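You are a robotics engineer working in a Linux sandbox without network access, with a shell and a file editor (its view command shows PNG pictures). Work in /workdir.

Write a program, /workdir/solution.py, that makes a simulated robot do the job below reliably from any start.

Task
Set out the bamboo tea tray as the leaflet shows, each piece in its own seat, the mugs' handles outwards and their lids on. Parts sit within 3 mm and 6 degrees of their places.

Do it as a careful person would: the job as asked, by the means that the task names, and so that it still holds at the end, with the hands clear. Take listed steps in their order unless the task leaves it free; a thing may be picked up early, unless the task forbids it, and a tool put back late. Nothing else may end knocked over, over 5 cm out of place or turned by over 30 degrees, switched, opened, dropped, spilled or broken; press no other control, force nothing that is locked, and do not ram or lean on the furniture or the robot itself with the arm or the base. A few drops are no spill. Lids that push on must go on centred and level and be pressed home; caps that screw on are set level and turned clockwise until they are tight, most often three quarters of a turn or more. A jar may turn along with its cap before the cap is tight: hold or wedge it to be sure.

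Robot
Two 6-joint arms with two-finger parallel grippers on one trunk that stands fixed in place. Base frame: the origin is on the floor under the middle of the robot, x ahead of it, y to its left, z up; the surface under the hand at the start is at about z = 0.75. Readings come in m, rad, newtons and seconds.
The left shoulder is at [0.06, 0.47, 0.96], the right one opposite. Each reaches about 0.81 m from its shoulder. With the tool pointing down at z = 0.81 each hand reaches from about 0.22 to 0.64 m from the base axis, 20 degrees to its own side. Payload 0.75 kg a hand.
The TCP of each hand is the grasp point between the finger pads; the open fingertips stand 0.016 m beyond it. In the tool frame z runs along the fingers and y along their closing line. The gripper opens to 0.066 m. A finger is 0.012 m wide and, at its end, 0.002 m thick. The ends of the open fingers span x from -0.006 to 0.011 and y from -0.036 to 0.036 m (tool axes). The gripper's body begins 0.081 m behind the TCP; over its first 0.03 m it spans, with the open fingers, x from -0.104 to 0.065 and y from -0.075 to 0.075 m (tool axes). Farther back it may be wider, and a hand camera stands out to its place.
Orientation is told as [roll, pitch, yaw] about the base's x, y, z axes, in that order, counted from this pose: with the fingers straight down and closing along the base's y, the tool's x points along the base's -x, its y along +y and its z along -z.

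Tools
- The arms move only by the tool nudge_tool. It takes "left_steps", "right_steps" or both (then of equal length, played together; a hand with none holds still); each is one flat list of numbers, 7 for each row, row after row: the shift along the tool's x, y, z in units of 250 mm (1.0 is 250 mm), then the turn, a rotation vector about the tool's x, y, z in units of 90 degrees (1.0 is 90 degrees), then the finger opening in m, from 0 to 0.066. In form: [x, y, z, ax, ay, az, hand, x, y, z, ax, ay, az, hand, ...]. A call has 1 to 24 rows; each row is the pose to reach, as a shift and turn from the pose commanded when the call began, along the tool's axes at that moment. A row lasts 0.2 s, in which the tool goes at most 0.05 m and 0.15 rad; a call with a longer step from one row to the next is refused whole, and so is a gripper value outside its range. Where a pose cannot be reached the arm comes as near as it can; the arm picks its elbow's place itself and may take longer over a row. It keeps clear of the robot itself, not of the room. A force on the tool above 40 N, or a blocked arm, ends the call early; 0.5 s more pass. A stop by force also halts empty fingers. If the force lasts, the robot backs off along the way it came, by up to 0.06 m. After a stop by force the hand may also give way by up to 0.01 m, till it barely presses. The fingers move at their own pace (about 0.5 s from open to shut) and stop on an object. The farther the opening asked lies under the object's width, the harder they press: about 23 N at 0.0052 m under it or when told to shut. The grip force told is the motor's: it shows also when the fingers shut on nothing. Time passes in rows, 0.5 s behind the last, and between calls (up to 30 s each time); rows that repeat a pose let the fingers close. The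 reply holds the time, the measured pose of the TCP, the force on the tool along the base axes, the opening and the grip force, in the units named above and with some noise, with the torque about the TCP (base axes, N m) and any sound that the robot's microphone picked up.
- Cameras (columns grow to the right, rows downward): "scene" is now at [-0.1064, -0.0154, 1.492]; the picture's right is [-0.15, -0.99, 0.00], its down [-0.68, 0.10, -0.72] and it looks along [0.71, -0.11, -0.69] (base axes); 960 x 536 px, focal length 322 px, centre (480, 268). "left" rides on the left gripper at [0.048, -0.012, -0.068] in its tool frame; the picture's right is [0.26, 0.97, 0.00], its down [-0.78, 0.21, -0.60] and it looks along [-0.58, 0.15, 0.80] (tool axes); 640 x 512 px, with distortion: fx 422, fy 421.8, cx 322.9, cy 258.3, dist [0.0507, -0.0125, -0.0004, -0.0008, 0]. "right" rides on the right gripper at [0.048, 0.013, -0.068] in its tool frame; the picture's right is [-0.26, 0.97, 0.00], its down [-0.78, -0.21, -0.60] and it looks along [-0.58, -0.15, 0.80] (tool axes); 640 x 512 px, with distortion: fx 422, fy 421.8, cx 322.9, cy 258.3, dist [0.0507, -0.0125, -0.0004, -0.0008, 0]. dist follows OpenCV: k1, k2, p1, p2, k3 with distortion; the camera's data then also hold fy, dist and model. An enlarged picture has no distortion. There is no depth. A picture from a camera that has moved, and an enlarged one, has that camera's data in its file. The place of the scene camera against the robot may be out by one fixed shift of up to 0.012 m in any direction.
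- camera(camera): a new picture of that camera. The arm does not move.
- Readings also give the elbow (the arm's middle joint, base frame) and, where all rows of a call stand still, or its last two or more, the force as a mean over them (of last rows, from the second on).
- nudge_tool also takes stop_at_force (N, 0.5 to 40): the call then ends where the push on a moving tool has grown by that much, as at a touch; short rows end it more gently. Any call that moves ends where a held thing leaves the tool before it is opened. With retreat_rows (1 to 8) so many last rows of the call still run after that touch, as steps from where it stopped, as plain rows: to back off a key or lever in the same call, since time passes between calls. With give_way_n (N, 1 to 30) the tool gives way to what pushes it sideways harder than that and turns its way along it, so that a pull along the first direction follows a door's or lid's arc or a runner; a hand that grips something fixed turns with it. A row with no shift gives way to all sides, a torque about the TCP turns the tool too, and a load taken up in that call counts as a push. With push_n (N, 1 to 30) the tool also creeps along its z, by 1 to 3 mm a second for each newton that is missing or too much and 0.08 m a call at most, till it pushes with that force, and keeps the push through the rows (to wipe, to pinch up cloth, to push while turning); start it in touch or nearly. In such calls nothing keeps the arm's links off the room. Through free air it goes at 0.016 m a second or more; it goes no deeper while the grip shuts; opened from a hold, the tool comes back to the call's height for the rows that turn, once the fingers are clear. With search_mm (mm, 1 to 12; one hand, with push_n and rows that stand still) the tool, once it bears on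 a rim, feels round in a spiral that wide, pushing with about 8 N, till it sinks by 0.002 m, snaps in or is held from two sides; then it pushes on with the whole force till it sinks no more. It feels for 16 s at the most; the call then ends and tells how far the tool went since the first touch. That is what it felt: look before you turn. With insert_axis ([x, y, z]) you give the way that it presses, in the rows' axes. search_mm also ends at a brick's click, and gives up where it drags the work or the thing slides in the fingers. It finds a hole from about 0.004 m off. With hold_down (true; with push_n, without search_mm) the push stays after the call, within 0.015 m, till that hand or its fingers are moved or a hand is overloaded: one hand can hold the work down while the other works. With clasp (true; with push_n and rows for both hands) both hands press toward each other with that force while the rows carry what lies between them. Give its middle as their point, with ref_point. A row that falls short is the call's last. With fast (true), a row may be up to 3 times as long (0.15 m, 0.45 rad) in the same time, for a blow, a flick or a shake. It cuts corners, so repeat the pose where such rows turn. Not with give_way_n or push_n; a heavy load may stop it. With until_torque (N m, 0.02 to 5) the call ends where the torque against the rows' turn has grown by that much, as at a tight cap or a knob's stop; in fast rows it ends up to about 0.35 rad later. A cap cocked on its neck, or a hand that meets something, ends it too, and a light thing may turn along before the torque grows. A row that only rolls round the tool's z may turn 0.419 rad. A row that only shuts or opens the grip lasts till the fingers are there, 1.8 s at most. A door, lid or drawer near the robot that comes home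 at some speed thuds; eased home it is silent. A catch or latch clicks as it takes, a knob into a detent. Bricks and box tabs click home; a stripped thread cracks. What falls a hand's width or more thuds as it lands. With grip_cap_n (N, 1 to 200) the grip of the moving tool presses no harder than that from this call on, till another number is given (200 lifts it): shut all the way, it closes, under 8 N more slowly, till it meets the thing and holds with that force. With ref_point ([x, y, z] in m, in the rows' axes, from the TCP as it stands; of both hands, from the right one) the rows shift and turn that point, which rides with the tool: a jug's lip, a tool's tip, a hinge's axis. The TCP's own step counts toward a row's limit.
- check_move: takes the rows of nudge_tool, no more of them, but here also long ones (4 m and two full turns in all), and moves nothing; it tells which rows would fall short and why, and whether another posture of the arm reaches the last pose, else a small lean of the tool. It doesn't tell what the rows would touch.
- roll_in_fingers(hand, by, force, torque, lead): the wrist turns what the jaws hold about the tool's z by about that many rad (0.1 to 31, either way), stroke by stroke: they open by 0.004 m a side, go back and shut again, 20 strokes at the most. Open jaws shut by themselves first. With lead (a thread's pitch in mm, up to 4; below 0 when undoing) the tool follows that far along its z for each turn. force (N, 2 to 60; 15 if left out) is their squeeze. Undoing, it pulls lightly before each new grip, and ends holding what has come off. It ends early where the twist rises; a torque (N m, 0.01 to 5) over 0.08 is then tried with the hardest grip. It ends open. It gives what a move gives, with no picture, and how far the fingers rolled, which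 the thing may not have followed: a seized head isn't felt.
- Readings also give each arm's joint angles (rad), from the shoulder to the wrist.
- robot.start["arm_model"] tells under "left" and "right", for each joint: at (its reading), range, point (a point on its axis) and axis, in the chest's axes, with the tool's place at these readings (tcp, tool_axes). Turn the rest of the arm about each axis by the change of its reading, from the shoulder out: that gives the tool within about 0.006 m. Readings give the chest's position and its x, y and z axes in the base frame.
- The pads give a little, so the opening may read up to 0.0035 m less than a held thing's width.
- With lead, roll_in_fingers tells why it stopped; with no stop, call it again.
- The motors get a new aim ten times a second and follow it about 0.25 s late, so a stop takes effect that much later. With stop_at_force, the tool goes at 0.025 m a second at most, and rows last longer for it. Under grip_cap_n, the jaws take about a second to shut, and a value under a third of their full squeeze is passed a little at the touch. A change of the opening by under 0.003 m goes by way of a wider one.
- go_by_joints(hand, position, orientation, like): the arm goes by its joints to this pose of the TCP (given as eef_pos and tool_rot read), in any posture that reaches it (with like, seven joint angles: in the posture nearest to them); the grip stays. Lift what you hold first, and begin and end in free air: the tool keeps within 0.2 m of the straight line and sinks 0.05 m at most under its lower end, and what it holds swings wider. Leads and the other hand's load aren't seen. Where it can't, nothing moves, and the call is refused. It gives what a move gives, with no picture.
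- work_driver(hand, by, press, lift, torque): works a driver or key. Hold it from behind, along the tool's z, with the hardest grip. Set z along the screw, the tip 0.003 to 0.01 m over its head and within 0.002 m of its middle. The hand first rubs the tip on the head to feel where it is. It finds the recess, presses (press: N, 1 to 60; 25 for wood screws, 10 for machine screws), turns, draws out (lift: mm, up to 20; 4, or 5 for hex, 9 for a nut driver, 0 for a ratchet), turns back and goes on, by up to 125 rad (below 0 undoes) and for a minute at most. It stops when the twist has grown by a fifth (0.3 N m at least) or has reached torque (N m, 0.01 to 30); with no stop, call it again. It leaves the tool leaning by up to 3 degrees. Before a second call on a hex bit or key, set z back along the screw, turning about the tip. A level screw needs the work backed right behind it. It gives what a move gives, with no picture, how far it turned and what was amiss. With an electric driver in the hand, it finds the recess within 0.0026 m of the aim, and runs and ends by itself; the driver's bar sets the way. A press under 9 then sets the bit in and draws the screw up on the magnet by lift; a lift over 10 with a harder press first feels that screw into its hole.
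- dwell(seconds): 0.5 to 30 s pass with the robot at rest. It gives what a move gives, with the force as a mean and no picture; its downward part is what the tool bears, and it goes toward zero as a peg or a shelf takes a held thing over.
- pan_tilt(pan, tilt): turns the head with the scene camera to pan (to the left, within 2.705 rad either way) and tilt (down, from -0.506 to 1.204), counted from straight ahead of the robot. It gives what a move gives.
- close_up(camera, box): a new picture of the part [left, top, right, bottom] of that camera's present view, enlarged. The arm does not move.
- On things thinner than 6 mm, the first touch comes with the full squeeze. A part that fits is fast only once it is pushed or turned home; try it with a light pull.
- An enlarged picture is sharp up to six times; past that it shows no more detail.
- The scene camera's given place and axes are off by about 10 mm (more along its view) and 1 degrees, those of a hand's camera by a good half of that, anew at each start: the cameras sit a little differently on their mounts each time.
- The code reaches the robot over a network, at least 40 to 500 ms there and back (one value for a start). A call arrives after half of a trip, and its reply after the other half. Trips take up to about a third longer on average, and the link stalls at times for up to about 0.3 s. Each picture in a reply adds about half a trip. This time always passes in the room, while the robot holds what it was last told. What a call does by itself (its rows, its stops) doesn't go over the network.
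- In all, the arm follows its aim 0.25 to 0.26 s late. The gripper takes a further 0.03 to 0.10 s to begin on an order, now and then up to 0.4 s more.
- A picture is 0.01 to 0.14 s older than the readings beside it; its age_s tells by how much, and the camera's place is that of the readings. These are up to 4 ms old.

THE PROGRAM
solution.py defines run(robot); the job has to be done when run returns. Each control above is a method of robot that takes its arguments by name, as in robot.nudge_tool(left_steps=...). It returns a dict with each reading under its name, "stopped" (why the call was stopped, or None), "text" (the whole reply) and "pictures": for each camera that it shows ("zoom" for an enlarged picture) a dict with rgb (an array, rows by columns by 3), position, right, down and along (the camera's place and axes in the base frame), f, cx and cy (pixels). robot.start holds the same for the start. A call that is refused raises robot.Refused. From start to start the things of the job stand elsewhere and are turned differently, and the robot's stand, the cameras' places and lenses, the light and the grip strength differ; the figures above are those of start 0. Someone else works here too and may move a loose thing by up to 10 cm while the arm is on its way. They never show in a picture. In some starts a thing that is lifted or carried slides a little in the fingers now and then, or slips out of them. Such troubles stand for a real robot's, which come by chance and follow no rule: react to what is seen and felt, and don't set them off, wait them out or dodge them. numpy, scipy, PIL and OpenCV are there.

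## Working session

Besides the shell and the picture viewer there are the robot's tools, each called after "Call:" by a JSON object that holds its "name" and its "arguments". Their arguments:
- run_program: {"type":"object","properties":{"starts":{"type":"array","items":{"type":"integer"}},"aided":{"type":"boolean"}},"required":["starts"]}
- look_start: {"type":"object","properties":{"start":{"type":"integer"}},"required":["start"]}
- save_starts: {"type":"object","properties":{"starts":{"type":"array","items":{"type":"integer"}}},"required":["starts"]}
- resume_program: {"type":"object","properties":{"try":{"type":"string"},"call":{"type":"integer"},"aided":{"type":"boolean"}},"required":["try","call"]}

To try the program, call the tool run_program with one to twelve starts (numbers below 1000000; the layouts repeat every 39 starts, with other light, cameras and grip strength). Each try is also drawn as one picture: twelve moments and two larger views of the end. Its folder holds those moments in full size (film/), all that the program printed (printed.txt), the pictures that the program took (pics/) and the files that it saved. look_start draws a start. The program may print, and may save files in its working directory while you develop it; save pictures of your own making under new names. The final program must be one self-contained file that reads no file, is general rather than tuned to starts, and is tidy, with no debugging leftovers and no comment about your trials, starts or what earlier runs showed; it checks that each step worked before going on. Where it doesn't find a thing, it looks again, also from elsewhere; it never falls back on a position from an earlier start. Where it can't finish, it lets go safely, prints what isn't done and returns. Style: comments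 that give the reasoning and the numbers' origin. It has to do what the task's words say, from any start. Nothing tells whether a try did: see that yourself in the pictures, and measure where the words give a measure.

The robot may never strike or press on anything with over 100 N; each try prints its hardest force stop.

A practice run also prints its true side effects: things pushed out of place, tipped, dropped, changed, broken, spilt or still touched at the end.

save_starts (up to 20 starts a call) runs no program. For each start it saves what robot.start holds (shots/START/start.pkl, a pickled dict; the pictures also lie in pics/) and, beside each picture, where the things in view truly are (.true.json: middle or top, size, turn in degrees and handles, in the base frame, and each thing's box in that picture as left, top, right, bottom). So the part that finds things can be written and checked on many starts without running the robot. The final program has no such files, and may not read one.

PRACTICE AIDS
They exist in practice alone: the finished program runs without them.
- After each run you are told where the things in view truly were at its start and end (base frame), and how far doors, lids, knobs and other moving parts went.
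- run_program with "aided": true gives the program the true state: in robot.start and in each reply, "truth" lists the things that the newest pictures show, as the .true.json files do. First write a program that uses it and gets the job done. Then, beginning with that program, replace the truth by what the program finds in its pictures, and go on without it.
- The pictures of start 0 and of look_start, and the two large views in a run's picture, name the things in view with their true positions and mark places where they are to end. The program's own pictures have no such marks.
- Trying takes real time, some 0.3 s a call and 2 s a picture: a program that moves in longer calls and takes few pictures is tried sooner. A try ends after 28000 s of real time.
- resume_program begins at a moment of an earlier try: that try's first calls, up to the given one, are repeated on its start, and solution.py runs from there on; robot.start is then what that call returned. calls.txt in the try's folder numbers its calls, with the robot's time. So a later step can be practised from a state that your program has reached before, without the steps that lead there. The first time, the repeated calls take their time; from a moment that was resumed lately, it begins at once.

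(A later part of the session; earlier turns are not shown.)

```bash
cd /workdir && cat src/c_things.py && cat exp/hooks.py exp/mode.py
```

```text
# --------------------------------------------------------------------------
# The things of the job.  Sizes are in mm and were measured by fitting these
# models to enlarged camera pictures; colours are those of a lit, level face.
# Each frame has its origin in the middle of the foot and z up.
# --------------------------------------------------------------------------

COUNTER = (64, 56, 42)
BAMBOO = (128, 103, 60)
FELT = (74, 100, 114)
WOOD = (98, 54, 33)
CHINA = (170, 166, 155)
STEEL = (115, 113, 108)
FOIL = (46, 83, 137)
RED, YELLOW, GREEN = (135, 46, 40), (169, 130, 36), (53, 106, 58)
BLACK = (22, 22, 21)

TRAY_TOP, BLOCK_TOP, MAT_TOP = 16, 40, 8
STICK_HOLES = [(95, 108), (95, 146), (45, 108), (45, 146)]
MILK_POCKETS = [(90, -128), (32, -128)]
MUG_POCKETS = [(-62, 96), (-62, -96)]
ORGANISER_POCKET = (75, -3)
SPOON_GROOVES = (24, -24)
DIVIDER_GROOVES = (25, -25)
RACK_HOLES = [(-114.5, y) for y in (75, 25, -25, -75)]
DIVIDER_SLOTS = [(-34.5, 90), (-34.5, 40)]


def dimmed(colour):
    return tuple(0.8 * c for c in colour)


def box(low, high):
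    """A solid for the distance checks: (is round, middle, half sizes)."""
    low, high = np.array(low) * MM, np.array(high) * MM
    return False, (low + high) / 2, (high - low) / 2


def ring(inner, outer, low, high, x=0, y=0):
    """An upright tube; its half sizes are half the wall, the wall's radius and half the height."""
    inner = inner or -outer
    return (True, np.array([x, y, (low + high) / 2]) * MM,
            np.array([outer - inner, outer + inner, high - low]) * MM / 2)


class Kind:
    """What the things of one sort share.

    spins: how many turns about its z leave it alike (0 for a round thing).
    rests: the axes of its own that can point up when it lies loose.
    twins: turns that leave it so nearly alike that each has to be tried on a picture.
    inked: lines across its print; only that tells its top from its foot.
    """

    def __init__(self, name, patches, solids, colours, spins=1, rests=(Z,), mass=0.02, twins=(),
                 inked=None):
        self.name, self.solids, self.colours, self.inked = name, solids, colours, inked
        self.spins, self.rests, self.mass = spins, [unit(np.array(r, float)) for r in rests], mass
        self.mesh = Mesh(patches, valleys=name == "lid")
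        self.skin = self.mesh.surface_points(max(5 * MM, self.mesh.radius / 7))
        self.girth = np.median(np.ptp(self.mesh.bounds, axis=0))
        self.is_board = self.girth > 0.2
        self.is_slim = name.endswith(("stick", "divider"))  # it does not stand by itself
        # The share of its edges that a picture usually confirms; things hide part of a board.
        self.usual = 0.65 if self.is_board else 0.85
        self.plain = 0.25 if name == "divider" else 0.5  # edge-on, a divider shows little colour
        self.twins = [pose_of(turn(angle * DEG * Z)) for angle in twins]
        self.upended = turned_about(np.eye(4), self.mesh.middle, np.pi * X)

    def likes(self, count=24):
        """The turns in its own frame that leave it alike."""
        angles = np.linspace(0, 2 * np.pi, self.spins or count, endpoint=False)
        return np.array([pose_of(turn(a * Z)) for a in angles])

    def apart(self, a, b):
        """The angle between two orientations, leaving out the turns that change nothing."""
        if self.spins == 0:
            return float(np.arccos(np.clip(a[:3, 2] @ b[:3, 2], -1, 1)))
        return min(turn_angle(a[:3, :3] @ like[:3, :3], b) for like in self.likes())

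    def aligned(self, pose, like):
        """The same thing in the same place, with its frame turned as nearly like another as can be."""
        relative = pose[:3, :3].T @ like[:3, :3]
        angle = np.arctan2(relative[1, 0] - relative[0, 1], relative[0, 0] + relative[1, 1])
        if self.spins:
            angle = np.round(angle * self.spins / (2 * np.pi)) * 2 * np.pi / self.spins
        return pose @ pose_of(turn(angle * Z))


def tray_kind():
    groove = np.array([(-114, -8.3), (-32, -8.3), (-32, -15.2), (14, -15.2),
                       (14, 15.2), (-32, 15.2), (-32, 8.3), (-114, 8.3)])
    pockets = ([(circle(x, y, 34), 8) for x, y in MUG_POCKETS]
               + [(circle(x, y, 16.4, 28), 6) for x, y in MILK_POCKETS]
               + [(groove + [0, y], 11) for y in SPOON_GROOVES]
               + [(oblong(*ORGANISER_POCKET, 44, 156), 6)])
    patches = slab(oblong(0, 0, 240, 340, 12), 0, TRAY_TOP, BAMBOO, pockets, 19.3)
    patches += slab(oblong(70, 127, 84, 70, 4), TRAY_TOP, BLOCK_TOP, BAMBOO,
                    [(circle(x, y, 6.8, 20), TRAY_TOP + 1) for x, y in STICK_HOLES], 19.3)
    return Kind("tray", patches, [box((-120, -170, 0), (120, 170, TRAY_TOP)),
                                  box((28, 92, 0), (112, 162, BLOCK_TOP))], [BAMBOO])


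def left_mat_kind():
    patches = slab(oblong(0, 0, 340, 234.5, 10), 0, MAT_TOP, FELT, step=500)
    solids = [box((-170, -117, 0), (170, 117, MAT_TOP))]
    for x, length in ((123, 28), (24.5, 20), (-37.5, 28), (-136, 20)):  # rests for the spoons
        patches += slab(oblong(x, 0, length, 23, 1), MAT_TOP, 14, FELT, step=500)
        solids.append(box((x - length / 2, -11.5, 0), (x + length / 2, 11.5, 14)))
    return Kind("left mat", patches, solids, [FELT])


def right_mat_kind():
    patches = slab(oblong(0, 0, 310, 234.5, 10), 0, MAT_TOP, FELT, step=500)
    patches += slab(oblong(-114.5, 0, 30, 180, 5), MAT_TOP, 32, FELT,
                    [(circle(x, y, 6.8, 20), MAT_TOP + 1) for x, y in RACK_HOLES], 19.3)
    solids = [box((-155, -117, 0), (155, 117, MAT_TOP)), box((-130, -90, 0), (-99, 90, 32))]
    for x, y in DIVIDER_SLOTS:
        patches += slab(oblong(x, y, 46, 14.5, 2), MAT_TOP, 22, FELT,
                        [(oblong(x, y, 35, 5), MAT_TOP + 1)], 9.3)
        solids.append(box((x - 23, y - 7.5, 0), (x + 23, y + 7.5, 22)))
    return Kind("right mat", patches, solids, [FELT])


def stick_kind(name, colour):
    profile = [(4.4, 0), (6, 2.6), (6, 82.4), (4.4, 85)]
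    inked = np.array([[(x, y, z) for z in np.linspace(54, 70, 13)] for x, y in circle(0, 0, 6, 16)])
    return Kind(name, turned(profile, colour, 20), [ring(0, 6, 0, 85)], [colour], 0, (Z, X), 0.005,
                inked=inked * MM)


def organiser_kind():
    side = [(15, -73)]
    for y in sorted(DIVIDER_GROOVES):
        side += [(15, y - 2.5), (17.5, y - 2.5), (17.5, y + 2.5), (15, y + 2.5)]
    side = np.array(side + [(15, 73)])
    patches = slab(oblong(0, 0, 42, 154), 0, 40, WOOD, [(np.vstack([side, -side]), 4)], 7.3)
    solids = [box((15, -77, 0), (21, 77, 40)), box((-21, -77, 0), (-15, 77, 40)),
              box((-21, 73, 0), (21, 77, 40)), box((-21, -77, 0), (21, -73, 40)),
              box((-21, -77, 0), (21, 77, 4))]
    return Kind("organiser", patches, solids, [WOOD], 2, (Z, X, -Z), 0.08)


def divider_kind():
    corners = (-17, -1.75, 0), (17, 1.75, 52)
    return Kind("divider", block(*corners, BAMBOO), [box(*corners)], [BAMBOO], 2, (Y,))


def carton_kind(name, colour):
    corners = (-13.5, -21.5, 0), (13.5, 21.5, 64)
    inked = np.array([[(x, y, z) for y in np.linspace(-12, 12, 17)]
                      for x in (-13.5, 13.5) for z in (45.5, 47, 48.5)])
    return Kind(name, block(*corners, colour), [box(*corners)], [colour], 2, (Z, X, Y), inked=inked * MM)


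def milk_kind():
    profile = [(13.8, 0), (14.7, 1), (17.4, 25.2), (19.5, 25.2), (19.5, 26)]
    return Kind("milk", turned(profile, [CHINA, CHINA, FOIL, FOIL], 28),
                [ring(0, 15.5, 0, 13), ring(0, 17, 13, 25), ring(0, 19.5, 24.5, 26)],
                [FOIL, CHINA], 0, (Z, (0.98, 0, 0.19), -Z), 0.015)


def mug_kind():
    bend = np.linspace(0, np.pi / 2, 5)
    handle = ([(31, 21.3)] + [(45.4 + 16.6 * np.sin(a), 41 - 16.6 * np.cos(a)) for a in bend]
              + [(50 + 12 * np.cos(a), 58.3 + 12 * np.sin(a)) for a in bend] + [(32, 70.3)])
    profile = [(28.3, 0), (31.9, 3.6), (34, 85), (30, 85), (28, 5)]
    patches = turned(profile, [CHINA] * 3 + [dimmed(CHINA)]) + tube(handle, 4.9, CHINA)
    solids = [ring(29.7, 33.8, 55, 85), ring(28.5, 33, 0, 55), ring(0, 31, 0, 5),
              box((33, -5, 18), (67, 5, 75))]
    return Kind("mug", patches, solids, [CHINA], 1, (Z, Y, -Z), 0.22, range(20, 360, 20))


def spoon_kind():
    def rim(scale, z):
        return at_height(circle(0, 0, scale, 28) * [20, 12.9] + [42, 0], z)

    def section(x, half, top):
        return np.array([(x, -half, top - 3), (x, half, top - 3), (x, half, top), (x, -half, top)])

    shine = (150, 148, 140)
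    patches = lofted([rim(0.3, 0), rim(0.75, 2.6), rim(1, 6.4)], shine)
    patches += lofted([section(-61.5, 4.1, 3), section(-56, 5, 3.3), section(6.7, 2.6, 11.3),
                       section(23, 2.7, 7.3)], shine)
    solids = [box((22, -12, 1), (62, 12, 6.4)), box((-25, -3.3, 5), (22, 3.3, 11)),
              box((-62, -5, 0), (-25, 5, 7))]
    return Kind("spoon", patches, solids, [CHINA], 1, (Z, -Z))


def infuser_kind():
    profile = [(21.8, 0), (24, 2.3), (28, 52), (33, 52), (33, 54.5), (28, 54.5), (28, 64),
               (24.5, 64), (21, 3)]
    patches = turned(profile, [dimmed(STEEL)] * 3 + [STEEL] * 4 + [dimmed(STEEL)])
    solids = [ring(24.5, 28, 30, 64), ring(22, 26, 0, 30), ring(0, 24, 0, 3), ring(26, 33, 52, 55.5)]
    return Kind("infuser", patches, solids, [CHINA], 0, (Z, (0.985, 0, 0.17), -Z), 0.05)


def lid_kind():
    profile = [(23, 0), (23, 5), (30, 5), (30, 10.1), (28.7, 11.4), (8, 11.4), (8, 26), (6, 28)]
    patches = turned(profile, [WOOD, WOOD, dimmed(WOOD), WOOD, WOOD, dimmed(WOOD), WOOD])
    solids = [ring(0, 23, 0, 5), ring(0, 30, 5, 11.4), ring(0, 8, 11, 28)]
    return Kind("lid", patches, solids, [WOOD], 0, (Z, (0.6, 0, -0.8)), 0.025)


KINDS = {kind.name: kind for kind in (
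    tray_kind(), left_mat_kind(), right_mat_kind(), organiser_kind(), milk_kind(), mug_kind(),
    spoon_kind(), infuser_kind(), lid_kind(), divider_kind(),
    stick_kind("sugar stick", CHINA), stick_kind("coffee stick", WOOD), carton_kind("red carton", RED),
    carton_kind("yellow carton", YELLOW), carton_kind("green carton", GREEN))}


def distances(solids, points):
    """From each point to the nearest of some solids; negative inside."""
    nearest = np.full(len(points), np.inf)
    for is_round, middle, half in solids:
        local = points - middle
        if is_round:
            over = np.column_stack([np.abs(np.hypot(local[:, 0], local[:, 1]) - half[1]) - half[0],
                                    np.abs(local[:, 2]) - half[2]])
        else:
            over = np.abs(local) - half
        outside = np.linalg.norm(np.maximum(over, 0), axis=1)
        nearest = np.minimum(nearest, outside + np.minimum(over.max(axis=1), 0))
    return nearest


# --------------------------------------------------------------------------
# The hand, in mm along the tool's axes, fitted to its outline in the pictures.
# --------------------------------------------------------------------------

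# Sections of a finger: z, its span in x, and its inner and outer face counted
# from half the opening.  The inner face slopes by 6 degrees, so the tips grip.
FINGER = [(-47, -25.4, 24.6, 7.0, 26.6), (-30, -18.8, 17.7, 4.9, 23.1),
          (-10, -11.3, 14.0, 2.7, 14.0), (17.2, -1.2, 8.7, 0.0, 1.6)]
FINGER_ROOT = ((-28, 7.5, -66), (33, 28, -46))
PAD = np.array([3.7, 0, 14]) * MM  # where the tips bear on what they hold
PAD_GIVE = 0.8 * MM  # by so much the opening reads less than a held thing's width
WIDE_OPEN = 66 * MM
HAND_BLOCKS = [((-26, -77, -100), (22, 77, -66)),  # rail
               ((-42, -35, -140), (30, 35, -93)),  # motor
               ((-108, -23, -136), (-40, 23, -92)),  # unused camera housing
               ((-36, -36, -235), (36, 36, -140))]  # wrist
CAMERA_BLOCK = ((22, -2, -92), (68, 28, -64))  # on the right hand; mirrored on the left


def finger_patches():
    return lofted([np.array([(a, inner, z), (b, inner, z), (b, outer, z), (a, outer, z)])
                   for z, a, b, inner, outer in FINGER], BLACK)


def both_fingers(patches, opening):
    return [patch for sign in (1, -1) for patch in
            moved(patches, np.diag([1, sign, 1]), (0, sign * opening / 2 / MM, 0))]


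def hand_patches(side):
    camera = moved(block(*CAMERA_BLOCK, BLACK), np.diag([1, 1 if side == "right" else -1, 1]))
    return [patch for low, high in HAND_BLOCKS for patch in block(low, high, BLACK)] + camera


HANDS = {side: Mesh(hand_patches(side)) for side in SIDES}
LIMB = Mesh(block((-42, -42, -40), (42, 42, 340), BLACK))  # upper arm or forearm, from its joint on


# ===== development hooks (not part of the final program) =====
import pickle as _pk, time as _t, traceback as _tb, json as _js, glob as _gl
cv2.setNumThreads(1)
np.set_printoptions(precision=1, suppress=True, linewidth=200)
_S = dict(log=None, t=0.0, truth=None, job=None, pic=0, calls=0)
_TN = {'bamboo':'tray','infuser mug':'mug','tea infuser':'infuser','lid':'lid','spoon':'spoon','organiser':'organiser','divider':'divider','milk':'milk','breakfast':'red carton','masala':'yellow carton','mint':'green carton','sugar':'sugar stick','coffee':'coffee stick'}
def L(*a):
    if _S['log']: print('%6.1f c%d' % (_S['t'], _S['calls']), *a, file=_S['log'], flush=True)
class _Robot:
    def __init__(s, r): s.r = r; s.start = r.start; s.Refused = r.Refused
    def __getattr__(s, n):
        f = getattr(s.r, n)
        def g(**k):
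            _S['calls'] += 1
            if _S['t'] > _S.get('limit', 1e9) or os.path.exists('/workdir/STOP'): raise SystemError('time limit')
            try: rep = f(**k)
            except s.Refused as e: L('REFUSED', n, str(e)[:200]); raise
            _S['t'] = rep.get('time', _S['t']); _S['truth'] = rep.get('truth', _S['truth']); _S['rep'] = rep
            if rep.get('stopped'): L('STOPPED', rep['stopped'])
            if n == 'nudge_tool':
                extra = [l for l in rep['text'].split('\n') if not l.startswith(('left', 'right', 'time', 'chest', 'head'))]
                if extra: L('TEXT', ' | '.join(extra)[:300])
            return rep
        return g
def _wrap(cls, name, before=None, after=None):
    f = getattr(cls, name)
    def g(self, *a, **k):
        if before: before(self, *a, **k)
        t0 = _t.process_time()
        try: r = f(self, *a, **k)
        except (Trouble, Rethink) as e:
            if not getattr(e, 'seen', 0): L('TROUBLE in' if isinstance(e, Trouble) else 'NOTE rethink in', name, e); e.seen = 1
            raise
        _S['dt'] = _t.process_time() - t0
        if after: after(self, r, *a, **k)
        return r
    setattr(cls, name, g)
def _short(t): return ''.join(w[:3] for w in t.name.split())
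def _state(sc): return dict(things=[(t.name, t.known, t.pose.copy()) for t in sc.boards + sc.pieces], home=sc.home)
def _after_observe(sc, res, view):
    _S['pic'] += 1
    if not hasattr(view, 'tag'): return
    L('  see', view.tag, ' '.join('%s:%.2f%s' % (_short(t), t.fit.support, '' if x else '!') for t, x in res.items() if x is not None))
    with open('looks.pkl', 'ab') as f:
        _pk.dump(dict(_state(sc), tag=view.tag, cam=view.pose.copy(), arms=[(a.side, a.pose.copy(), a.width, a.linkage.places.copy()) for a in sc.arms]), f)
def _tag(self, v, *a, **k): v.tag = '%d_%s%s' % (_S['calls'], getattr(self, 'side', ''), 'zoom' if a and a[0] is not None else '')
def _tilt(T): return np.degrees(np.arccos(np.clip(-T[2, 2], -1, 1)))
def _legtext(l):
    return '%s cost %.1f w%.0f pad%s lean %.0f>%.0f %s' % (l.side, l.cost, l.width * 1e3, apply(l.grip, PAD) * 1e3, _tilt(l.gripped @ l.grip), _tilt(l.target @ l.grip),
        ('HAND ' + _legtext(l.taker)) if l.taker else 'seat drop %.0f' % (l.drop * 1e3) if l.seated else 'relay %s' % (l.target[:3, 3] * 1e3))
def _toseat():
    c = _S.get('carry'); P = c.seat.pose()
    return six_of(inv(P) @ c.piece.kind.aligned(c.piece.pose, P)) * [57.3, 57.3, 57.3, 1e3, 1e3, 1e3]
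def _after_check(self, r, arm, piece, *a, **k):
    o = ''
    c = _S.get('carry'); leg = _S.get('leg')
    if c and c.piece is piece and leg:
        if arm.held and leg.side == arm.side: o += ' inhand %s' % (six_of(inv(leg.grip) @ c.grip_now(arm, leg)) * [57.3, 57.3, 57.3, 1e3, 1e3, 1e3])
        if leg.seated and c.seat.carrier() and (arm.held or piece.parent is not None): o += ' toseat %s' % _toseat()
    L(' check', piece.name, r, '%.2f' % getattr(getattr(piece, 'fit', None), 'support', -1), o, _truth(piece))
def _truth(piece):
    if not _S['truth']: return ''
    c = [t for t in _S['truth'] if any(k in t['name'] and v == piece.name for k, v in _TN.items())]
    if not c: return ''
    t = min(c, key=lambda t: np.linalg.norm(np.array(t['centre']) - piece.middle))
    return 'est-true %s tilt %.0f/%s' % ((piece.middle - t['centre']) * 1e3, np.degrees(np.arccos(piece.pose[2, 2])), t['tilt'])
def _after_move(arm, r, path, pace, free=True):
    T = arm.linkage.at(path[-1])[0]
    L('   move %s pace %.1f miss %s dq %s F %s w %.1f' % (arm.side[0], pace * 1e3, arm.miss(T) * 1e3, (path[-1] - arm.joints) * 1e3, np.array(_S['rep'][arm.side + '_wrist_force']), arm.width * 1e3))
def _dump(sc, name): _pk.dump(dict(_state(sc), clutter=sc.clutter[::3, ::3], suspected=sc.suspected[::3, ::3], ground=sc.open_ground[::3, ::3], cam=sc.camera.pose), open(name, 'wb'))
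def _after_survey(self, r):
    sc = self.scene
    L('SURVEY missing', [t.name for t in sc.boards + sc.pieces if not t.known], 'cpu %.0f' % _S['dt'])
    if not _S.get('surveyed'): _dump(sc, 'survey.pkl')
    _dump(sc, 'last_survey.pkl')
    _S['surveyed'] = 1
def _before_carry(self, leg):
    _S['carry'] = self; _S['leg'] = leg
    L('CARRY', self.piece.name, self.piece.middle * 1e3, 'tilt %.0f' % np.degrees(np.arccos(self.piece.pose[2, 2])), 'seat', self.seat.place * 1e3, _legtext(leg), 'cpu %.0f' % _t.process_time())
def _before_leg(self, leg, n):
    if leg is not _S['leg'] and leg is not _S['leg'].taker: L('NOTE new leg', _legtext(leg))
    _S['leg'] = leg; L(' ' + n)
def _after_settle(arm, r, pose, within, point=PAD):
    if arm.held and _S['leg'].seated: L('  settled', arm.held.name, _toseat())
def _after_review(job, r):
    now = [bool(s.piece) for s in job.seats]
    if now != _S.get('seated'): L('SEATED', ''.join('#' if x else '.' for x in now))
    _S['seated'] = now
_wrap(Scene, 'observe', after=_after_observe)
_wrap(Scene, 'follow_fingers', after=lambda s, f, v, a: L('NOTE fingers', f))
_wrap(Scene, 'enter', after=lambda s, r, v, t, f, *a: L('  found', t.name, '%.2f' % f.merit, t.middle * 1e3, 'tilt %.0f' % np.degrees(np.arccos(t.pose[2, 2])), _truth(t)))
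_wrap(Scene, 'refind', after=lambda s, r, v, p: L('  refind', p.name, r, 'cpu %.1f' % _S['dt']))
_wrap(Scene, 'refind_held', after=lambda s, r, v, p: L('NOTE refind_held', p.name, r))
_rp = Scene.read_print
def _read_print(view, piece, others):
    z = piece.pose[:3, 2].copy(); _rp(view, piece, others)
    if z @ piece.pose[:3, 2] < 0: L('NOTE upended', piece.name)
Scene.read_print = staticmethod(_read_print)
_wrap(Arm, 'view', after=_tag); _wrap(Eyes, 'zoom', after=_tag)
_wrap(Arm, 'move', after=_after_move); _wrap(Arm, 'settle', after=_after_settle)
_wrap(Arm, 'set_fingers', after=lambda a, r, o: L('   fingers %s asked %.1f read %.1f' % (a.side[0], o * 1e3, a.width * 1e3)))
_wrap(Eyes, 'check', after=_after_check); _wrap(Eyes, 'survey', after=_after_survey)
_wrap(Eyes, 'glance', after=lambda s, r: L('  glance' if r else 'NOTE glance', r, [t.name for t in s.scene.things() if t.misses], 'cpu %.1f' % _S['dt']))
_wrap(Carry, 'run', before=_before_carry)
_wrap(Carry, 'stroke', after=lambda c, h, arm, leg, goal, aside: L('  STROKE', c.piece.name, 'goal %.1f got %.1f' % (goal * 1e3, h * 1e3), _toseat(), 'bend %.2f wrist %.2f' % (arm.joints[2] - 0.196, arm.joints[4])))
_wrap(Moves, 'post_watcher', after=lambda m, a, *k: L('  watcher', a and a.pose[:3, 3] * 1e3, 'cpu %.1f' % _S['dt']))
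_wrap(Job, 'next_route', after=lambda s, r, seats: L('plan cpu %.1f' % _S['dt'], 'NO ROUTE %s' % [x.kind.name for x in seats] if not r else ''))
_wrap(Job, 'inspect', before=lambda s: L('NOTE inspect'), after=lambda s, v: L('NOTE votes', ' '.join('%s%+d' % (x.kind.name[:3], v[x]) for x in s.seats)))
_wrap(Job, 'draw_tray_nearer', after=lambda s, r: L('NOTE tray', (s.scene.tray.pose[:3, 3] - s.scene.home) * 1e3))
_wrap(Job, 'set_down', before=lambda s, a: L('NOTE set_down', a.held.name))
_wrap(Job, 'recover', before=lambda s: L('RECOVER'))
_wrap(Job, 'review', after=_after_review)
_wrap(Job, 'begin', after=lambda s, r: _dump(s.scene, 'calibrated.pkl'))
_wrap(Moves, 'hunt', before=lambda s, w: L('NOTE hunt', [p.name for p in w if not p.known]))
_wrap(Job, '__init__', after=lambda s, *a: _S.update(job=s))
for _n in ('pick', 'pass_over', 'put_down'): _wrap(Carry, _n, before=lambda s, leg, n=_n: _before_leg(s, leg, n))
_run = run
def run(robot):
    _S['log'] = open('log.txt', 'w')
    try:
        exec(open('/workdir/exp/mode.py').read(), globals())
        mode(_Robot(robot))
    except Exception:
        L(_tb.format_exc()); print(_tb.format_exc().splitlines()[-1])
    L('END cpu %.0f' % _t.process_time())
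def mode(robot):
    _S['limit'] = 3300
    _run(robot)
```

```bash
cd /workdir && cat src/g_search.py src/e_kin.py; sed -n 1,112p src/a_geom.py
```

```text
# --------------------------------------------------------------------------
# Finding things whose place is not known.  Colour tells where to try, outlines
# of the ways a thing can lie are slid over these spots, and the best are fitted.
# --------------------------------------------------------------------------

# Each paint's two hue numbers and their scatter, measured inside fitted outlines.
# The first three are the backdrop, by which a camera's colour cast is judged.
HUES = {COUNTER: (0.26, 0.06, 0.06, 0.025), BAMBOO: (0.49, 0.11, 0.08, 0.03),
        FELT: (-0.28, 0.06, 0.05, 0.025), WOOD: (0.60, -0.035, 0.2, 0.04),
        CHINA: (0.02, 0.03, 0.10, 0.025), FOIL: (-0.66, 0.03, 0.12, 0.04),
        RED: (0.74, -0.32, 0.18, 0.08), YELLOW: (0.92, 0.35, 0.15, 0.07),
        GREEN: (-0.05, 0.46, 0.12, 0.10)}
# Leans in degrees, each with the number of directions to try it in: upright,
# then lying or propped on a mat's edge, then propped on anything.
LEANS = ([(0, 1)], [(0, 1), (16, 6)], [(32, 9), (50, 12)])


@functools.cache
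def stances(kind, stage):
    """The orientations to try for a thing at a stage of the search."""
    if kind.is_board:
        return [turn(a * Z) for a in np.arange(-30, 31, 3) * DEG]
    step = min(13 * MM / kind.mesh.radius, 20 * DEG) * (1.5 if stage == 2 else 1.0)
    yaws = np.linspace(0, 2 * np.pi, 2 * round(np.pi / step), endpoint=False)
    found = {}
    for rest, (lean, count) in itertools.product(kind.rests[:1 if stage == 0 else 9], LEANS[stage]):
        for way, yaw in itertools.product(np.arange(count) * 2 * np.pi / count, yaws):
            rot = turn(lean * DEG * (turn(way * Z) @ X)) @ turn(yaw * Z) @ upright_turn(rest)
            if kind.spins == 0 or kind.twins:
                key = 4 * rot[:, 2]
            elif kind.name in ("spoon", "organiser"):  # a long thing's roll hardly shows
                key = np.concatenate([rest, 7 * rot[:, kind.spins - 1]])
            else:
                key = 4 * np.concatenate([np.outer(axis, axis).ravel() for axis in rot.T])
            found.setdefault(tuple(np.round(key, 0) + 0.0), rot)
    return list(found.values())


def silhouette(view, bodies):
    """The pixels that some bodies cover."""
    mask = np.zeros(view.size[::-1], np.uint8)
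    for body in bodies:
        points, triangles = apply(body.pose, body.mesh.points), body.mesh.triangles
        corners = np.round(view.pixels(points).clip(-9e3, 9e3)).astype(np.int32)[triangles]
        shown = (view.local(points)[triangles, 2].min(axis=1) > 0.003) & np.all(
            (corners.max(axis=1) >= 0) & (corners.min(axis=1) < view.size), axis=1)
        for triangle in corners[shown]:
            cv2.fillConvexPoly(mask, triangle, 1)
    return mask


def widened(mask, pixels):
    return cv2.dilate(mask, np.ones((2 * pixels + 1,) * 2, np.uint8))


class Search:
    """One picture, made ready for looking for things in it."""

    WAYS = 8  # directions of edges

    def __init__(self, view, scene):
        self.view, self.scene = view, scene
        light, hue = brightness_and_hue(log_colour(cv2.GaussianBlur(view.soft, (0, 0), 0.5)))
        grid = np.moveaxis(np.indices(view.size // 4), 0, -1).swapaxes(0, 1) * 4 + 1.5
        foot, top = (view.on_level(grid, TABLE_Z + z) for z in (0, 70 * MM))
        area = scene.on_counter(foot) | scene.on_counter(top) & (foot[..., 0] > top[..., 0] - 0.1)
        area &= view.rays(grid) @ view.pose[2, :3] < 0
        self.free = cv2.resize(area.astype(np.uint8), view.size, interpolation=cv2.INTER_NEAREST) > 0
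        self.cover([body for body in scene.bodies() if body not in scene.boards])
        self.explained = np.zeros(self.free.shape, np.uint8)
        for board in scene.boards:
            if board.known:
                u, v = np.round(Edges(view, board, [], 2.0, 3000).pixels).astype(int).T
                self.explained[v, u] = 1
        self.explained = widened(self.explained, 2)
        hue = (hue - self.colour_cast(hue[self.free][::7])).astype(np.float32)
        near = np.array([1 / (1 + ((hue[..., 0] - a) / wide) ** 2 / 3
                              + ((hue[..., 1] - b) / narrow) ** 2 / 3) ** 4
                         for a, b, wide, narrow in HUES.values()])
        self.paints = dict(zip(HUES, (near / (near.sum(axis=0) + 0.005)).astype(np.float16)))
        layers = np.dstack([light, 1.6 * hue]).astype(np.float32)
        dx, dy = (cv2.Sobel(layers, cv2.CV_32F, k, 1 - k) / 4 for k in (1, 0))
        steps = np.array([np.sum((float(np.cos(a)) * dx + float(np.sin(a)) * dy) ** 2, axis=-1)
                          for a in np.arange(self.WAYS) * np.pi / self.WAYS])
        strongest = steps.max(axis=0) + 1e-9
        self.steps = (255 * (steps / strongest) ** 4 * strongest / (strongest + 0.07 ** 2)).astype(np.uint8)

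    @staticmethod
    def colour_cast(hues):
        """The least shift that brings the most pixels onto the backdrop's hues."""
        counts = np.histogram2d(*hues.T, bins=(200, 100), range=((-1, 1), (-0.5, 0.5)))[0]
        counts = np.sqrt(cv2.GaussianBlur(counts, (0, 0), 1.5, sigmaY=3) / max(len(hues), 1))
        i, j = np.mgrid[-22:23, -12:13]
        score = sum(counts[i + round(100 * a) + 100, j + round(100 * b) + 50]
                    for a, b, _, _ in list(HUES.values())[:3]) * np.exp(-(i ** 2 + j ** 2) / 900)
        return (np.array([i.flat[score.argmax()], j.flat[score.argmax()]]) + 0.5) / 100

    def cover(self, bodies):
        self.free &= widened(silhouette(self.view, bodies), 1) == 0

    def paint_of(self, colours):
        return sum(self.paints[colour].astype(np.float32) for colour in colours) * self.free

    def painted(self, kind, pose):
        """How much more of a thing's colour there is inside its outline than just outside."""
        inside = silhouette(self.view, [Body(kind.mesh, pose)])
        around = (widened(inside, 5) > widened(inside, 2)) & self.free
        paint, shown = self.paint_of(kind.colours), (inside > 0) & self.free
        return (paint[shown].sum() / max(shown.sum(), 0.3 * inside.sum(), 1)
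                - paint[around].sum() / max(around.sum(), 1))

    def spots(self, kind, most):
        """Pixels about which there is much of a thing's colour, each with its promise."""
        view = self.view
        scale = view.focal / np.linalg.norm(view.on_level(view.centre, TABLE_Z + kind.mesh.middle[2])
                                            - view.pose[:3, 3])
        shrink = max(1.0, scale * kind.girth / 6)
        reach = scale * kind.mesh.radius / shrink
        for colour in kind.colours:
            paint = cv2.resize(self.paint_of([colour]), None, fx=1 / shrink, fy=1 / shrink,
                               interpolation=cv2.INTER_AREA)
            # Colour that goes on far beyond the thing's size belongs to something larger.
            paint = (cv2.GaussianBlur(paint, (0, 0), 0.25 * scale * kind.girth / shrink)
                     - (not kind.is_board) * cv2.GaussianBlur(paint, (0, 0), reach))
            for _ in range(most):
                _, top, _, at = cv2.minMaxLoc(paint)
                if top < 0.13:
                    break
                cv2.circle(paint, at, round(reach), 0, -1)
                pixel = np.minimum((np.array(at) + 0.5) * shrink, view.size - 1)
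                whole = view.inside(pixel, 0.7 * reach * shrink)
                yield top * (1.0 if whole else 0.5) * (1.0 if colour == kind.colours[0] else 0.6), pixel

    def resting(self, kind, rot, pixel):
        """The pose in which a thing lies on what is under it, with its middle at a pixel."""
        middle = rot @ kind.mesh.middle
        height = TABLE_Z + middle[2] - (kind.skin @ rot[2]).min()
        height -= self.scene.gap(kind, pose_of(rot, self.view.on_level(pixel, height) - middle))
        return pose_of(rot, self.view.on_level(pixel, height) - middle)

    def guesses(self, kind, spot, stage):
        """The best few poses about a spot, by how their outlines and colour suit the picture."""
        view = self.view
        level = self.resting(kind, np.eye(3), spot)
        radius = view.focal * kind.mesh.radius / view.local(apply(level, kind.mesh.middle))[2]
        pitch, half = max(radius / 22, 1.0), 56  # a window about the spot, one cell per pitch
        width = 2 * half + 1
        warp = np.column_stack([pitch * np.eye(2), spot - half * pitch])

        def window(image):
            cut = cv2.warpAffine(image, warp, (width, width),
                                 flags=cv2.INTER_NEAREST | cv2.WARP_INVERSE_MAP)
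            return cv2.GaussianBlur(cut.astype(np.float32), (0, 0), 0.8)

        def cells(points):
            return (np.round((view.pixels(points) - spot) / pitch).clip(-35, 35).astype(int)
                    + half) @ [1, width]

        steps = np.ravel([window(widened(step, round(pitch / 2))) for step in self.steps]) / 255
        paint = window(self.paint_of(kind.colours)).ravel()
        shifts = np.array([(u, v) for u in range(-20, 21) for v in range(-20, 21)
                           if u * u + v * v < 400 and (u + v) % 2 == 0])
        moves, inner, scored = shifts @ [1, width], kind.skin[::len(kind.skin) // 30], []
        for rot in stances(kind, stage):
            middle = rot @ kind.mesh.middle
            height = level[2, 3] + middle[2] - (kind.skin @ rot[2]).min()
            pose = pose_of(rot, view.on_level(spot, height) - middle)
            points, normals = outline_points(view, Body(kind.mesh, pose), 2.0, 70)
            if len(points) > 10:
                ways = np.round(np.arctan2(normals[:, 1], normals[:, 0]) * self.WAYS / np.pi)
                edge = cells(points) + ways.astype(int) % self.WAYS * width ** 2
                score = (steps[edge[:, None] + moves].mean(axis=0)
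                         + 0.5 * paint[cells(apply(pose, inner))[:, None] + moves].mean(axis=0))
                scored.append((score.max(), rot, spot + pitch * shifts[score.argmax()]))
        scored.sort(key=lambda entry: -entry[0])
        chosen = [(rot, pixel) for _, rot, pixel in scored if rot[2, 2] > 0.9][:1]
        for _, rot, pixel in scored:
            if len(chosen) < 2 + 2 * stage and all(kind.apart(rot, r) > 25 * DEG for r, _ in chosen):
                chosen.append((rot, pixel))
        return [self.resting(kind, rot, pixel) for rot, pixel in chosen]

    def tried(self, kind, pose, prior):
        """A fit, with a merit that also asks for the right colour and for room to lie there."""
        link = np.linalg.solve(twist_map(pose), self.view.camera.sway())
        if not self.scene.tray.known:  # till then the camera's own place is in doubt too
            prior = prior + link @ self.scene.belief.cov @ link.T
        fit = Fit(self.view, kind.mesh, pose, prior, self.scene.bodies())
        fit.view, fit.merit = self.view, 0.0
        if fit.support > 0.3 and self.scene.has_room(kind, fit.pose):
            u, v = np.round(fit.pixels).clip(0, self.view.size - 1).astype(int).T
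            fresh = 1 - np.average(self.explained[v, u], weights=fit.confirmed)
            whole = self.view.inside(self.view.pixels(apply(fit.pose, kind.skin))).mean()
            fit.parts = (fit.support, self.painted(kind, fit.pose), fit.count / fit.total, fresh, whole)
            fit.merit = fit.support * np.prod(np.clip(
                [self.painted(kind, fit.pose) / kind.plain, 0.55 + fit.count / fit.total,
                 1.4 * fresh, 0.1 + whole + 0.4 * kind.is_board], 0, 1))
        return fit

    def best(self, kind, spot, stage):
        """The fit about a spot that explains the most of the picture's edges."""
        prior = spreads(7 * DEG, 3 * MM, kind.mesh.middle)
        if kind.is_board:
            prior = spreads([0.005, 0.005, 0.04], [8 * MM, 8 * MM, 2 * MM])
        elif stage == 0:
            prior = spreads(np.array([1.5, 1.5, 7]) * DEG, np.array([3, 3, 1.5]) * MM, kind.mesh.middle)
        fits = [self.tried(kind, pose, prior) for pose in self.guesses(kind, spot, stage)]
        best = max(fits, key=Fit.evidence, default=None)
        if best and best.merit > 0.45:
            fits += [self.tried(kind, best.pose @ twin, prior) for twin in kind.twins]
        return max(fits, key=Fit.evidence, default=None)
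# --------------------------------------------------------------------------
# The arms' geometry, from robot.start["arm_model"]: waist, shoulder, elbow,
# forearm roll, wrist pitch and wrist roll.  Here both arms count their angles
# alike; the left arm's readings have the opposite sign at three joints.
# --------------------------------------------------------------------------

SHOULDER = {"left": np.array([0.06, 0.47, 0.96]), "right": np.array([0.06, -0.47, 0.96])}
READING_SIGN = {"left": np.array([-1, 1, 1, -1, 1, -1]), "right": np.ones(6)}
UPPER_ARM = np.array([0.0596, 0.0, 0.30])
FOREARM = 0.30
ARM_SPAN = np.linalg.norm(UPPER_ARM) + FOREARM
WRIST_TO_TCP = 0.1998
# The joints' ranges, less what their aims may lie beyond them.
JOINT_RANGE = np.array([[-3.0, -1.75, 0.1, -3.0, -1.75, -3.0], [3.0, 1.2, 3.0, 3.0, 2.1, 3.0]])
FINGERS_DOWN = np.diag([-1.0, 1.0, -1.0])  # the tool's axes at roll, pitch and yaw zero


def about(axis, angles):
    """Rotation matrices about the y (1) or z (2) axis for an array of angles."""
    i, j = (axis + 1) % 3, (axis + 2) % 3
    out = np.zeros(np.shape(angles) + (3, 3))
    out[..., axis, axis] = 1
    out[..., i, i] = out[..., j, j] = np.cos(angles)
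    out[..., j, i] = np.sin(angles)
    out[..., i, j] = -out[..., j, i]
    return out


def chain(side, joints):
    """The tool's pose, and each joint's axis and a point on it."""
    rot, place = np.eye(3), SHOULDER[side]
    axes, places = [], []
    links = (0 * Z, UPPER_ARM, FOREARM * Z, 0 * Z, 0 * Z, WRIST_TO_TCP * Z)
    for angle, axis, link in zip(joints, (2, 1, 1, 2, 1, 2), links):
        axes.append(rot[:, axis])
        places.append(place)
        rot = rot @ about(axis, angle)
        place = place + rot @ link
    return pose_of(rot, place), np.array(axes), np.array(places)


def joint_twists(axes, places):
    """The tool's twist for a turn of each joint (6 x 6)."""
    return np.vstack([axes.T, np.cross(places, axes).T])


def joints_for(side, poses):
    """Joint angles (elbow up, wrist bent down) for tool poses, and the reach to spare."""
    wrist = poses[..., :3, 3] - WRIST_TO_TCP * poses[..., :3, 2] - SHOULDER[side]
    waist = np.arctan2(wrist[..., 1], wrist[..., 0])
    span = np.linalg.norm(wrist, axis=-1)
    upper, crank = np.linalg.norm(UPPER_ARM), np.arctan2(UPPER_ARM[0], UPPER_ARM[2])
    bend = np.arccos(np.clip((span ** 2 - upper ** 2 - FOREARM ** 2) / (2 * upper * FOREARM), -1, 1))
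    shoulder = (np.arccos(wrist[..., 2] / span) - crank
                - np.arctan2(FOREARM * np.sin(bend), upper + FOREARM * np.cos(bend)))
    elbow = bend + crank
    rest = np.swapaxes(about(2, waist) @ about(1, shoulder + elbow), -1, -2) @ poses[..., :3, :3]
    joints = np.stack([waist, shoulder, elbow, np.arctan2(rest[..., 1, 2], rest[..., 0, 2]),
                       np.arccos(np.clip(rest[..., 2, 2], -1, 1)),
                       np.arctan2(rest[..., 2, 1], -rest[..., 2, 0])], axis=-1)
    return joints, ARM_SPAN - span


def weight_torques(tool, axes, places, load=0.0):
    """What the links' weight puts on each joint (N m); masses as on arms of this size."""
    elbow, wrist = places[2], places[3]
    masses = [(0.8, 0.35 * places[1] + 0.65 * elbow, 2), (0.75, 0.35 * elbow + 0.65 * wrist, 4),
              (0.7, tool[:3, 3] - 0.11 * tool[:3, 2] - 0.012 * tool[:3, 0], 6),
              (load, tool[:3, 3], 6)]
    torques = np.zeros(6)
    for mass, point, count in masses:
        arms = point - places[:count]
        torques[:count] += 9.81 * mass * (axes[:count, 1] * arms[:, 0] - axes[:count, 0] * arms[:, 1])
    return torques


def read_pose(reading, side):
    rot = Rotation.from_euler("xyz", reading[side + "_tool_rot"]).as_matrix() @ FINGERS_DOWN
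    return pose_of(rot, reading[side + "_eef_pos"])


import collections
import contextlib
import copy
import functools
import itertools

import cv2
import numpy as np
from scipy.spatial import Delaunay
from scipy.spatial.transform import Rotation

MM = 0.001
DEG = np.pi / 180
X, Y, Z = np.eye(3)
TABLE_Z = 0.75
SIDES = ("left", "right")


# --------------------------------------------------------------------------
# Rigid motions.  A pose is a 4x4 matrix; a twist is (turn, shift) in the base
# frame, so that a point p moves by turn x p + shift.
# --------------------------------------------------------------------------

def turn(vector):
    return cv2.Rodrigues(np.asarray(vector, float))[0]


def turn_vector(rot):
    return Rotation.from_matrix(rot).as_rotvec()


def turn_angle(a, b):
    """The angle between the orientations of two poses."""
    return float(np.arccos(np.clip((np.sum(a[:3, :3] * b[:3, :3]) - 1) / 2, -1, 1)))


def pose_of(rot=None, pos=None):
    pose = np.eye(4)
    if rot is not None:
        pose[:3, :3] = rot
    if pos is not None:
        pose[:3, 3] = pos
    return pose


def inv(pose):
    out = np.zeros_like(pose)
    out[..., :3, :3] = np.swapaxes(pose[..., :3, :3], -1, -2)
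    out[..., :3, 3] = -np.einsum("...ij,...j->...i", out[..., :3, :3], pose[..., :3, 3])
    out[..., 3, 3] = 1
    return out


def apply(pose, points):
    return points @ pose[:3, :3].T + pose[:3, 3]


def shifted(pose, shift):
    out = pose.copy()
    out[..., :3, 3] += shift
    return out


def turned_about(pose, point, vector):
    rot = turn(vector)
    return pose_of(rot, point - rot @ point) @ pose


def small_pose(six):
    """The pose of a turn (first three numbers) and a shift (last three)."""
    return pose_of(turn(six[:3]), six[3:])


def six_of(pose):
    return np.concatenate([turn_vector(pose[:3, :3]), pose[:3, 3]])


def between(a, b, part):
    """The pose at that part of the straight way from a to b."""
    rot = a[:3, :3] @ turn(part * turn_vector(a[:3, :3].T @ b[:3, :3]))
    return pose_of(rot, a[:3, 3] + part * (b[:3, 3] - a[:3, 3]))


def skew(v):
    return np.array([[0, -v[2], v[1]], [v[2], 0, -v[0]], [-v[1], v[0], 0]])


def twist_map(pose):
    """Maps a small turn and shift along a pose's own axes to a base twist."""
    rot = pose[:3, :3]
    out = np.zeros((6, 6))
    out[:3, :3] = out[3:, 3:] = rot
    out[3:, :3] = skew(pose[:3, 3]) @ rot
    return out


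def unit(v):
    return v / (np.linalg.norm(v, axis=-1, keepdims=True) + 1e-12)


def wrapped(angle):
    return (angle + np.pi) % (2 * np.pi) - np.pi


def upright_turn(axis):
    """The least turn that brings an axis onto the vertical."""
    cross = np.cross(axis, Z)
    if np.linalg.norm(cross) < 1e-6:
        return np.eye(3) if axis[2] > 0 else turn(np.pi * X)
    return turn(unit(cross) * np.arccos(np.clip(axis[2], -1, 1)))
```

```bash
cd /workdir && cat exp/ov.py exp/t_plan.py exp/sum.sh exp/ck.sh exp/edit.py; ls; ls -d */015* 2>/dev/null | head
```

```text
# ov.py run k crop tag tag ... : overlays of the estimate on the program's pictures -> tmp/a.png   (tag = call number)
exec(open('/workdir/exp/dev.py').read(),globals()); src('a_geom','c_mesh','c_things','d_view','e_kin','f_belief','g_search','h_scene','i_arm')
def looks(run):
    out={}
    with open('/workdir/runs/%s/looks.pkl'%run,'rb') as f:
        while True:
            try: d=pickle.load(f)
            except Exception: return out
            out[int(d['tag'].split('_')[0])]=d
def picfile(run,n):
    calls=[int(l.split()[0]) for l in open('/workdir/runs/%s/calls.txt'%run) if l.split()[-1] in ('camera','close_up')]
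    g=sorted([f for f in glob.glob('/workdir/runs/%s/pics/*.png'%run) if '/000_' not in f],key=lambda f:int(os.path.basename(f).split('_')[0]))
    assert len(g)==len(calls),(len(g),len(calls)); return g[calls.index(n)]
class Cam:
    def __init__(s,p): s.pose=p
def scene_of(run,d):
    v=View(load(picfile(run,int(d['tag'].split('_')[0]))),Cam(d['cam']))
    B=[]
    for n,k,p in d['things']:
        if k: b=Body(KINDS[n].mesh,p); B.append((n,b))
    F=[Body(finger_mesh(round(max(w,0),4)),p) for s,p,w,pl in d['arms']]
    V=[Body(HANDS[s],p,True) for s,p,w,pl in d['arms']]+[Body(finger_root_mesh(round(w,3)),p,True) for s,p,w,pl in d['arms']]
    return v,B,F,V
if __name__=='__main__':
    run,k,crop=sys.argv[1],float(sys.argv[2]),sys.argv[3]; L=looks(run); ims=[]
    for t in sys.argv[4:]:
        raw=t.endswith('r'); d=L[int(t.rstrip('r'))]; v,B,F,V=scene_of(run,d); bs=[b for n,b in B]
        im=draw(v,[] if raw else bs+F,bs+F+V,k,spacing=4)
        if crop!='0':
            w,h=map(int,crop.split('x')); c=v.size/2
            if 'zoom' not in d['tag']: c=v.pixels(apply([p for s,p,_,_ in d['arms'] if s in d['tag']][0],PAD))
            a=np.clip(c-[w/2,h/2],0,v.size-[w,h]); a=(a*k).astype(int); im=im[a[1]:a[1]+int(h*k),a[0]:a[0]+int(w*k)].copy()
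        cv2.putText(im,d['tag'],(4,14),0,0.5,(0,255,255)); ims.append(im)
    sheet('/workdir/tmp/a.png',ims,1930)
# t_plan.py run... : plays the whole job on the surveyed scene, by teleporting, and prints the routes
exec(open('/workdir/exp/dev.py').read(),globals()); src(*sorted(f[:-3] for f in os.listdir('/workdir/src') if f.endswith('.py')))
cv2.setNumThreads(1); np.set_printoptions(precision=0,suppress=True,linewidth=200)
def tilt(T): return np.degrees(np.arccos(np.clip(-T[2,2],-1,1)))
def legtext(l): return '%s%.1f w%.0f %.0f>%.0f%s'%(l.side[0].upper(),l.cost,l.width*1e3,tilt(l.gripped@l.grip),tilt(l.target@l.grip),(' H '+legtext(l.taker)) if l.taker else (' d%.0f'%(l.drop*1e3) if l.drop else '') if l.seated else ' relay')
def scene_from(run):
    d=pickle.load(open('/workdir/runs/%s/survey.pkl'%run,'rb'))
    f='/workdir/runs/%s/calibrated.pkl'%run
    c=pickle.load(open(f,'rb')) if os.path.exists(f) else d
    if os.environ.get('CAL'): d=c
    sc=Scene(); sc.home=d['home']; sc.clutter,sc.suspected,sc.open_ground=(np.kron(x,np.ones((3,3),x.dtype)) for x in (d['clutter'],d.get('suspected',d['clutter']),d['ground']))
    if os.environ.get("CAL"): d=c
    for t,(n,k,p) in zip(sc.boards+sc.pieces,d['things']):
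        if k: t.put(p,np.eye(6)*1e-8)
    return sc
def job_from(run):
    job=Job.__new__(Job); job.scene=sc=scene_from(run); job.steps=leaflet(sc.tray); job.seats=[s for st in job.steps for s in st]; job.rng=np.random.default_rng(0); job.arms=[]; return job
if __name__=='__main__':
  ims=[]
  for run in sys.argv[1:]:
    job=job_from(run); sc=job.scene; sc.tray.local[0,3]-=float(os.environ.get('PULL',0))*MM; out=[]; t0=time.time(); dead=set(); print('==',run,sc.home[:2]*1e3)
    for k in range(60):
        job.review()
        seats=next(filter(None,[[s for s in st if not s.piece and s.carrier() and s not in dead] for st in job.steps]),None)
        if not seats: break
        f=job.next_route(seats)
        if not f:
            out.append('NONE '+str([s.kind.name for s in seats])); dead|=set(seats)
            for s in seats:
                for p in sc.pieces:
                    if p.kind is s.kind and p not in [x.piece for x in job.seats]:
                        if not p.known: print('  unknown',p.name); continue
                        r=Route(sc,p,s,job.rng); g=r.grips; st=p.pose@r.likes
                        print('  ',p.name,p.middle*1e3,'tilt %.0f'%np.degrees(np.arccos(p.pose[2,2])),'seat',s.pose()[:3,3]*1e3,*['%s pick %d/%d seat %d/%d'%(side[0],np.isfinite(r.rate(side,g,st,0.04)).sum(),np.isfinite(effort(side,st[:,None]@g.poses,0.04)).sum(),np.isfinite(r.to_seat(side,g)).sum(),np.isfinite(effort(side,r.goals[:,None]@g.poses,s.depth+0.015)).sum()) for side in SIDES])
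            h=Terrain(sc).levels[:,0].reshape(Terrain.SHAPE)[125:475,100:800][::-1,::-1]; im=cv2.applyColorMap(np.uint8(np.clip((h-0.75)*1700,0,255)),cv2.COLORMAP_TURBO); cv2.putText(im,run,(3,14),0,0.5,(255,255,255))
            if len(dead)==len(seats): ims.append(im)
            continue
        r,l=f; out.append(r.piece.name[:3]+':'+legtext(l)); l=l.taker or l
        r.piece.put(l.target,np.eye(6)*1e-8,r.seat.carrier() if l.seated else None)
    if os.environ.get('V'): print(' | '.join(out),'%.0fs'%(time.time()-t0))
  if ims: sheet('/workdir/tmp/a.png',ims,1500)
#!/bin/sh
# sum.sh run : one line for each carry, with the count of settles (pecks) and the troubles
awk '/CARRY|SEATED|TROUBLE|NO ROUTE|NOTE|STOPPED|REFUSED|SURVEY|END|Error/ {if(n) printf "@%dp\n", n; n=0; print} /settled/ {n++}' runs/$1/log.txt | grep -v "SEATED\|SURVEY missing \[\]\|NOTE fingers True\|hunt \[\]\|NOTE inspect" | sed -e 's/  */ /g' -e 's/\[ /[/g' -e 's/ \]/]/g' -e 's/\.[0-9]\([] ]\)/\1/g' -e 's/\.\([] ]\)/\1/g' -e 's/ seat \[[^]]*\]//' -e 's/pad\[[^]]*\] //g' -e 's/ cpu [0-9]*//' -e 's/ *[0-9]* c/c/' -e 's/CARRY //' -e 's/NOTE //' -e 's/ tilt 0//' -e 's/ seat drop 0//' -e 's/ cost / /g' -e 's/ lean / /g' -e 's/right /R/g' -e 's/left /L/g' | cut -c1-${W:-130} | awk '{k=$0; sub(/^c[0-9]* /,"",k); gsub(/[-0-9]/,"",k); if(k ~ /TROUBLE|NO ROUTE|SURVEY|hunt/ || prevT){ c[k]++; if(c[k]>2){prevT=(k ~ /TROUBLE/); sk++; next} } prevT=(k ~ /TROUBLE/); if(sk){printf " (..%d)", sk; sk=0}; if($0 ~ /^@/) printf " %s", $0; else printf "\n%s", $0} END{print ""}'
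#!/bin/sh
# ck.sh run from to [pattern] : compact raw log
awk -v a=$2 -v b=$3 '{n=substr($2,2)+0} n>=a&&n<=b' runs/$1/log.txt | grep -E "${4:-check|settled|TROUBLE|NOTE|CARRY|fingers|found|STOP}" | sed -e 's/  */ /g' -e 's/\[ /[/g' -e 's/ \]/]/g' -e 's/^ *[0-9.]* //' -e 's/ check [a-z ]* \([TF]\)[a-z]*/ \1/' -e 's/settled [a-z ]*/S /' -e 's/inhand /h/' -e 's/toseat /s/' -e 's/est-true /e/' | cut -c1-${W:-150}
def sub(path, old, new, count=1):
    path = path if path.startswith('/') else '/workdir/' + (path if '/' in path else 'src/' + path)
    s = open(path).read()
    assert old in s, (path, old[:70])
    open(path, 'w').write(s.replace(old, new, count))
def span(path, first, last, new):
    """replaces from the start of `first` up to (not including) `last`"""
    path = path if path.startswith('/') else '/workdir/' + (path if '/' in path else 'src/' + path)
    s = open(path).read()
    a = s.index(first); b = s.index(last, a + 1) if last else len(s)
    open(path, 'w').write(s[:a] + new + s[b:])
build.sh
exp
pics
runs
shots
solution.py
src
start0
tmp
runs/015_start0
runs/015_start11
runs/015_start14
runs/015_start18
runs/015_start5
runs/015_start9
```

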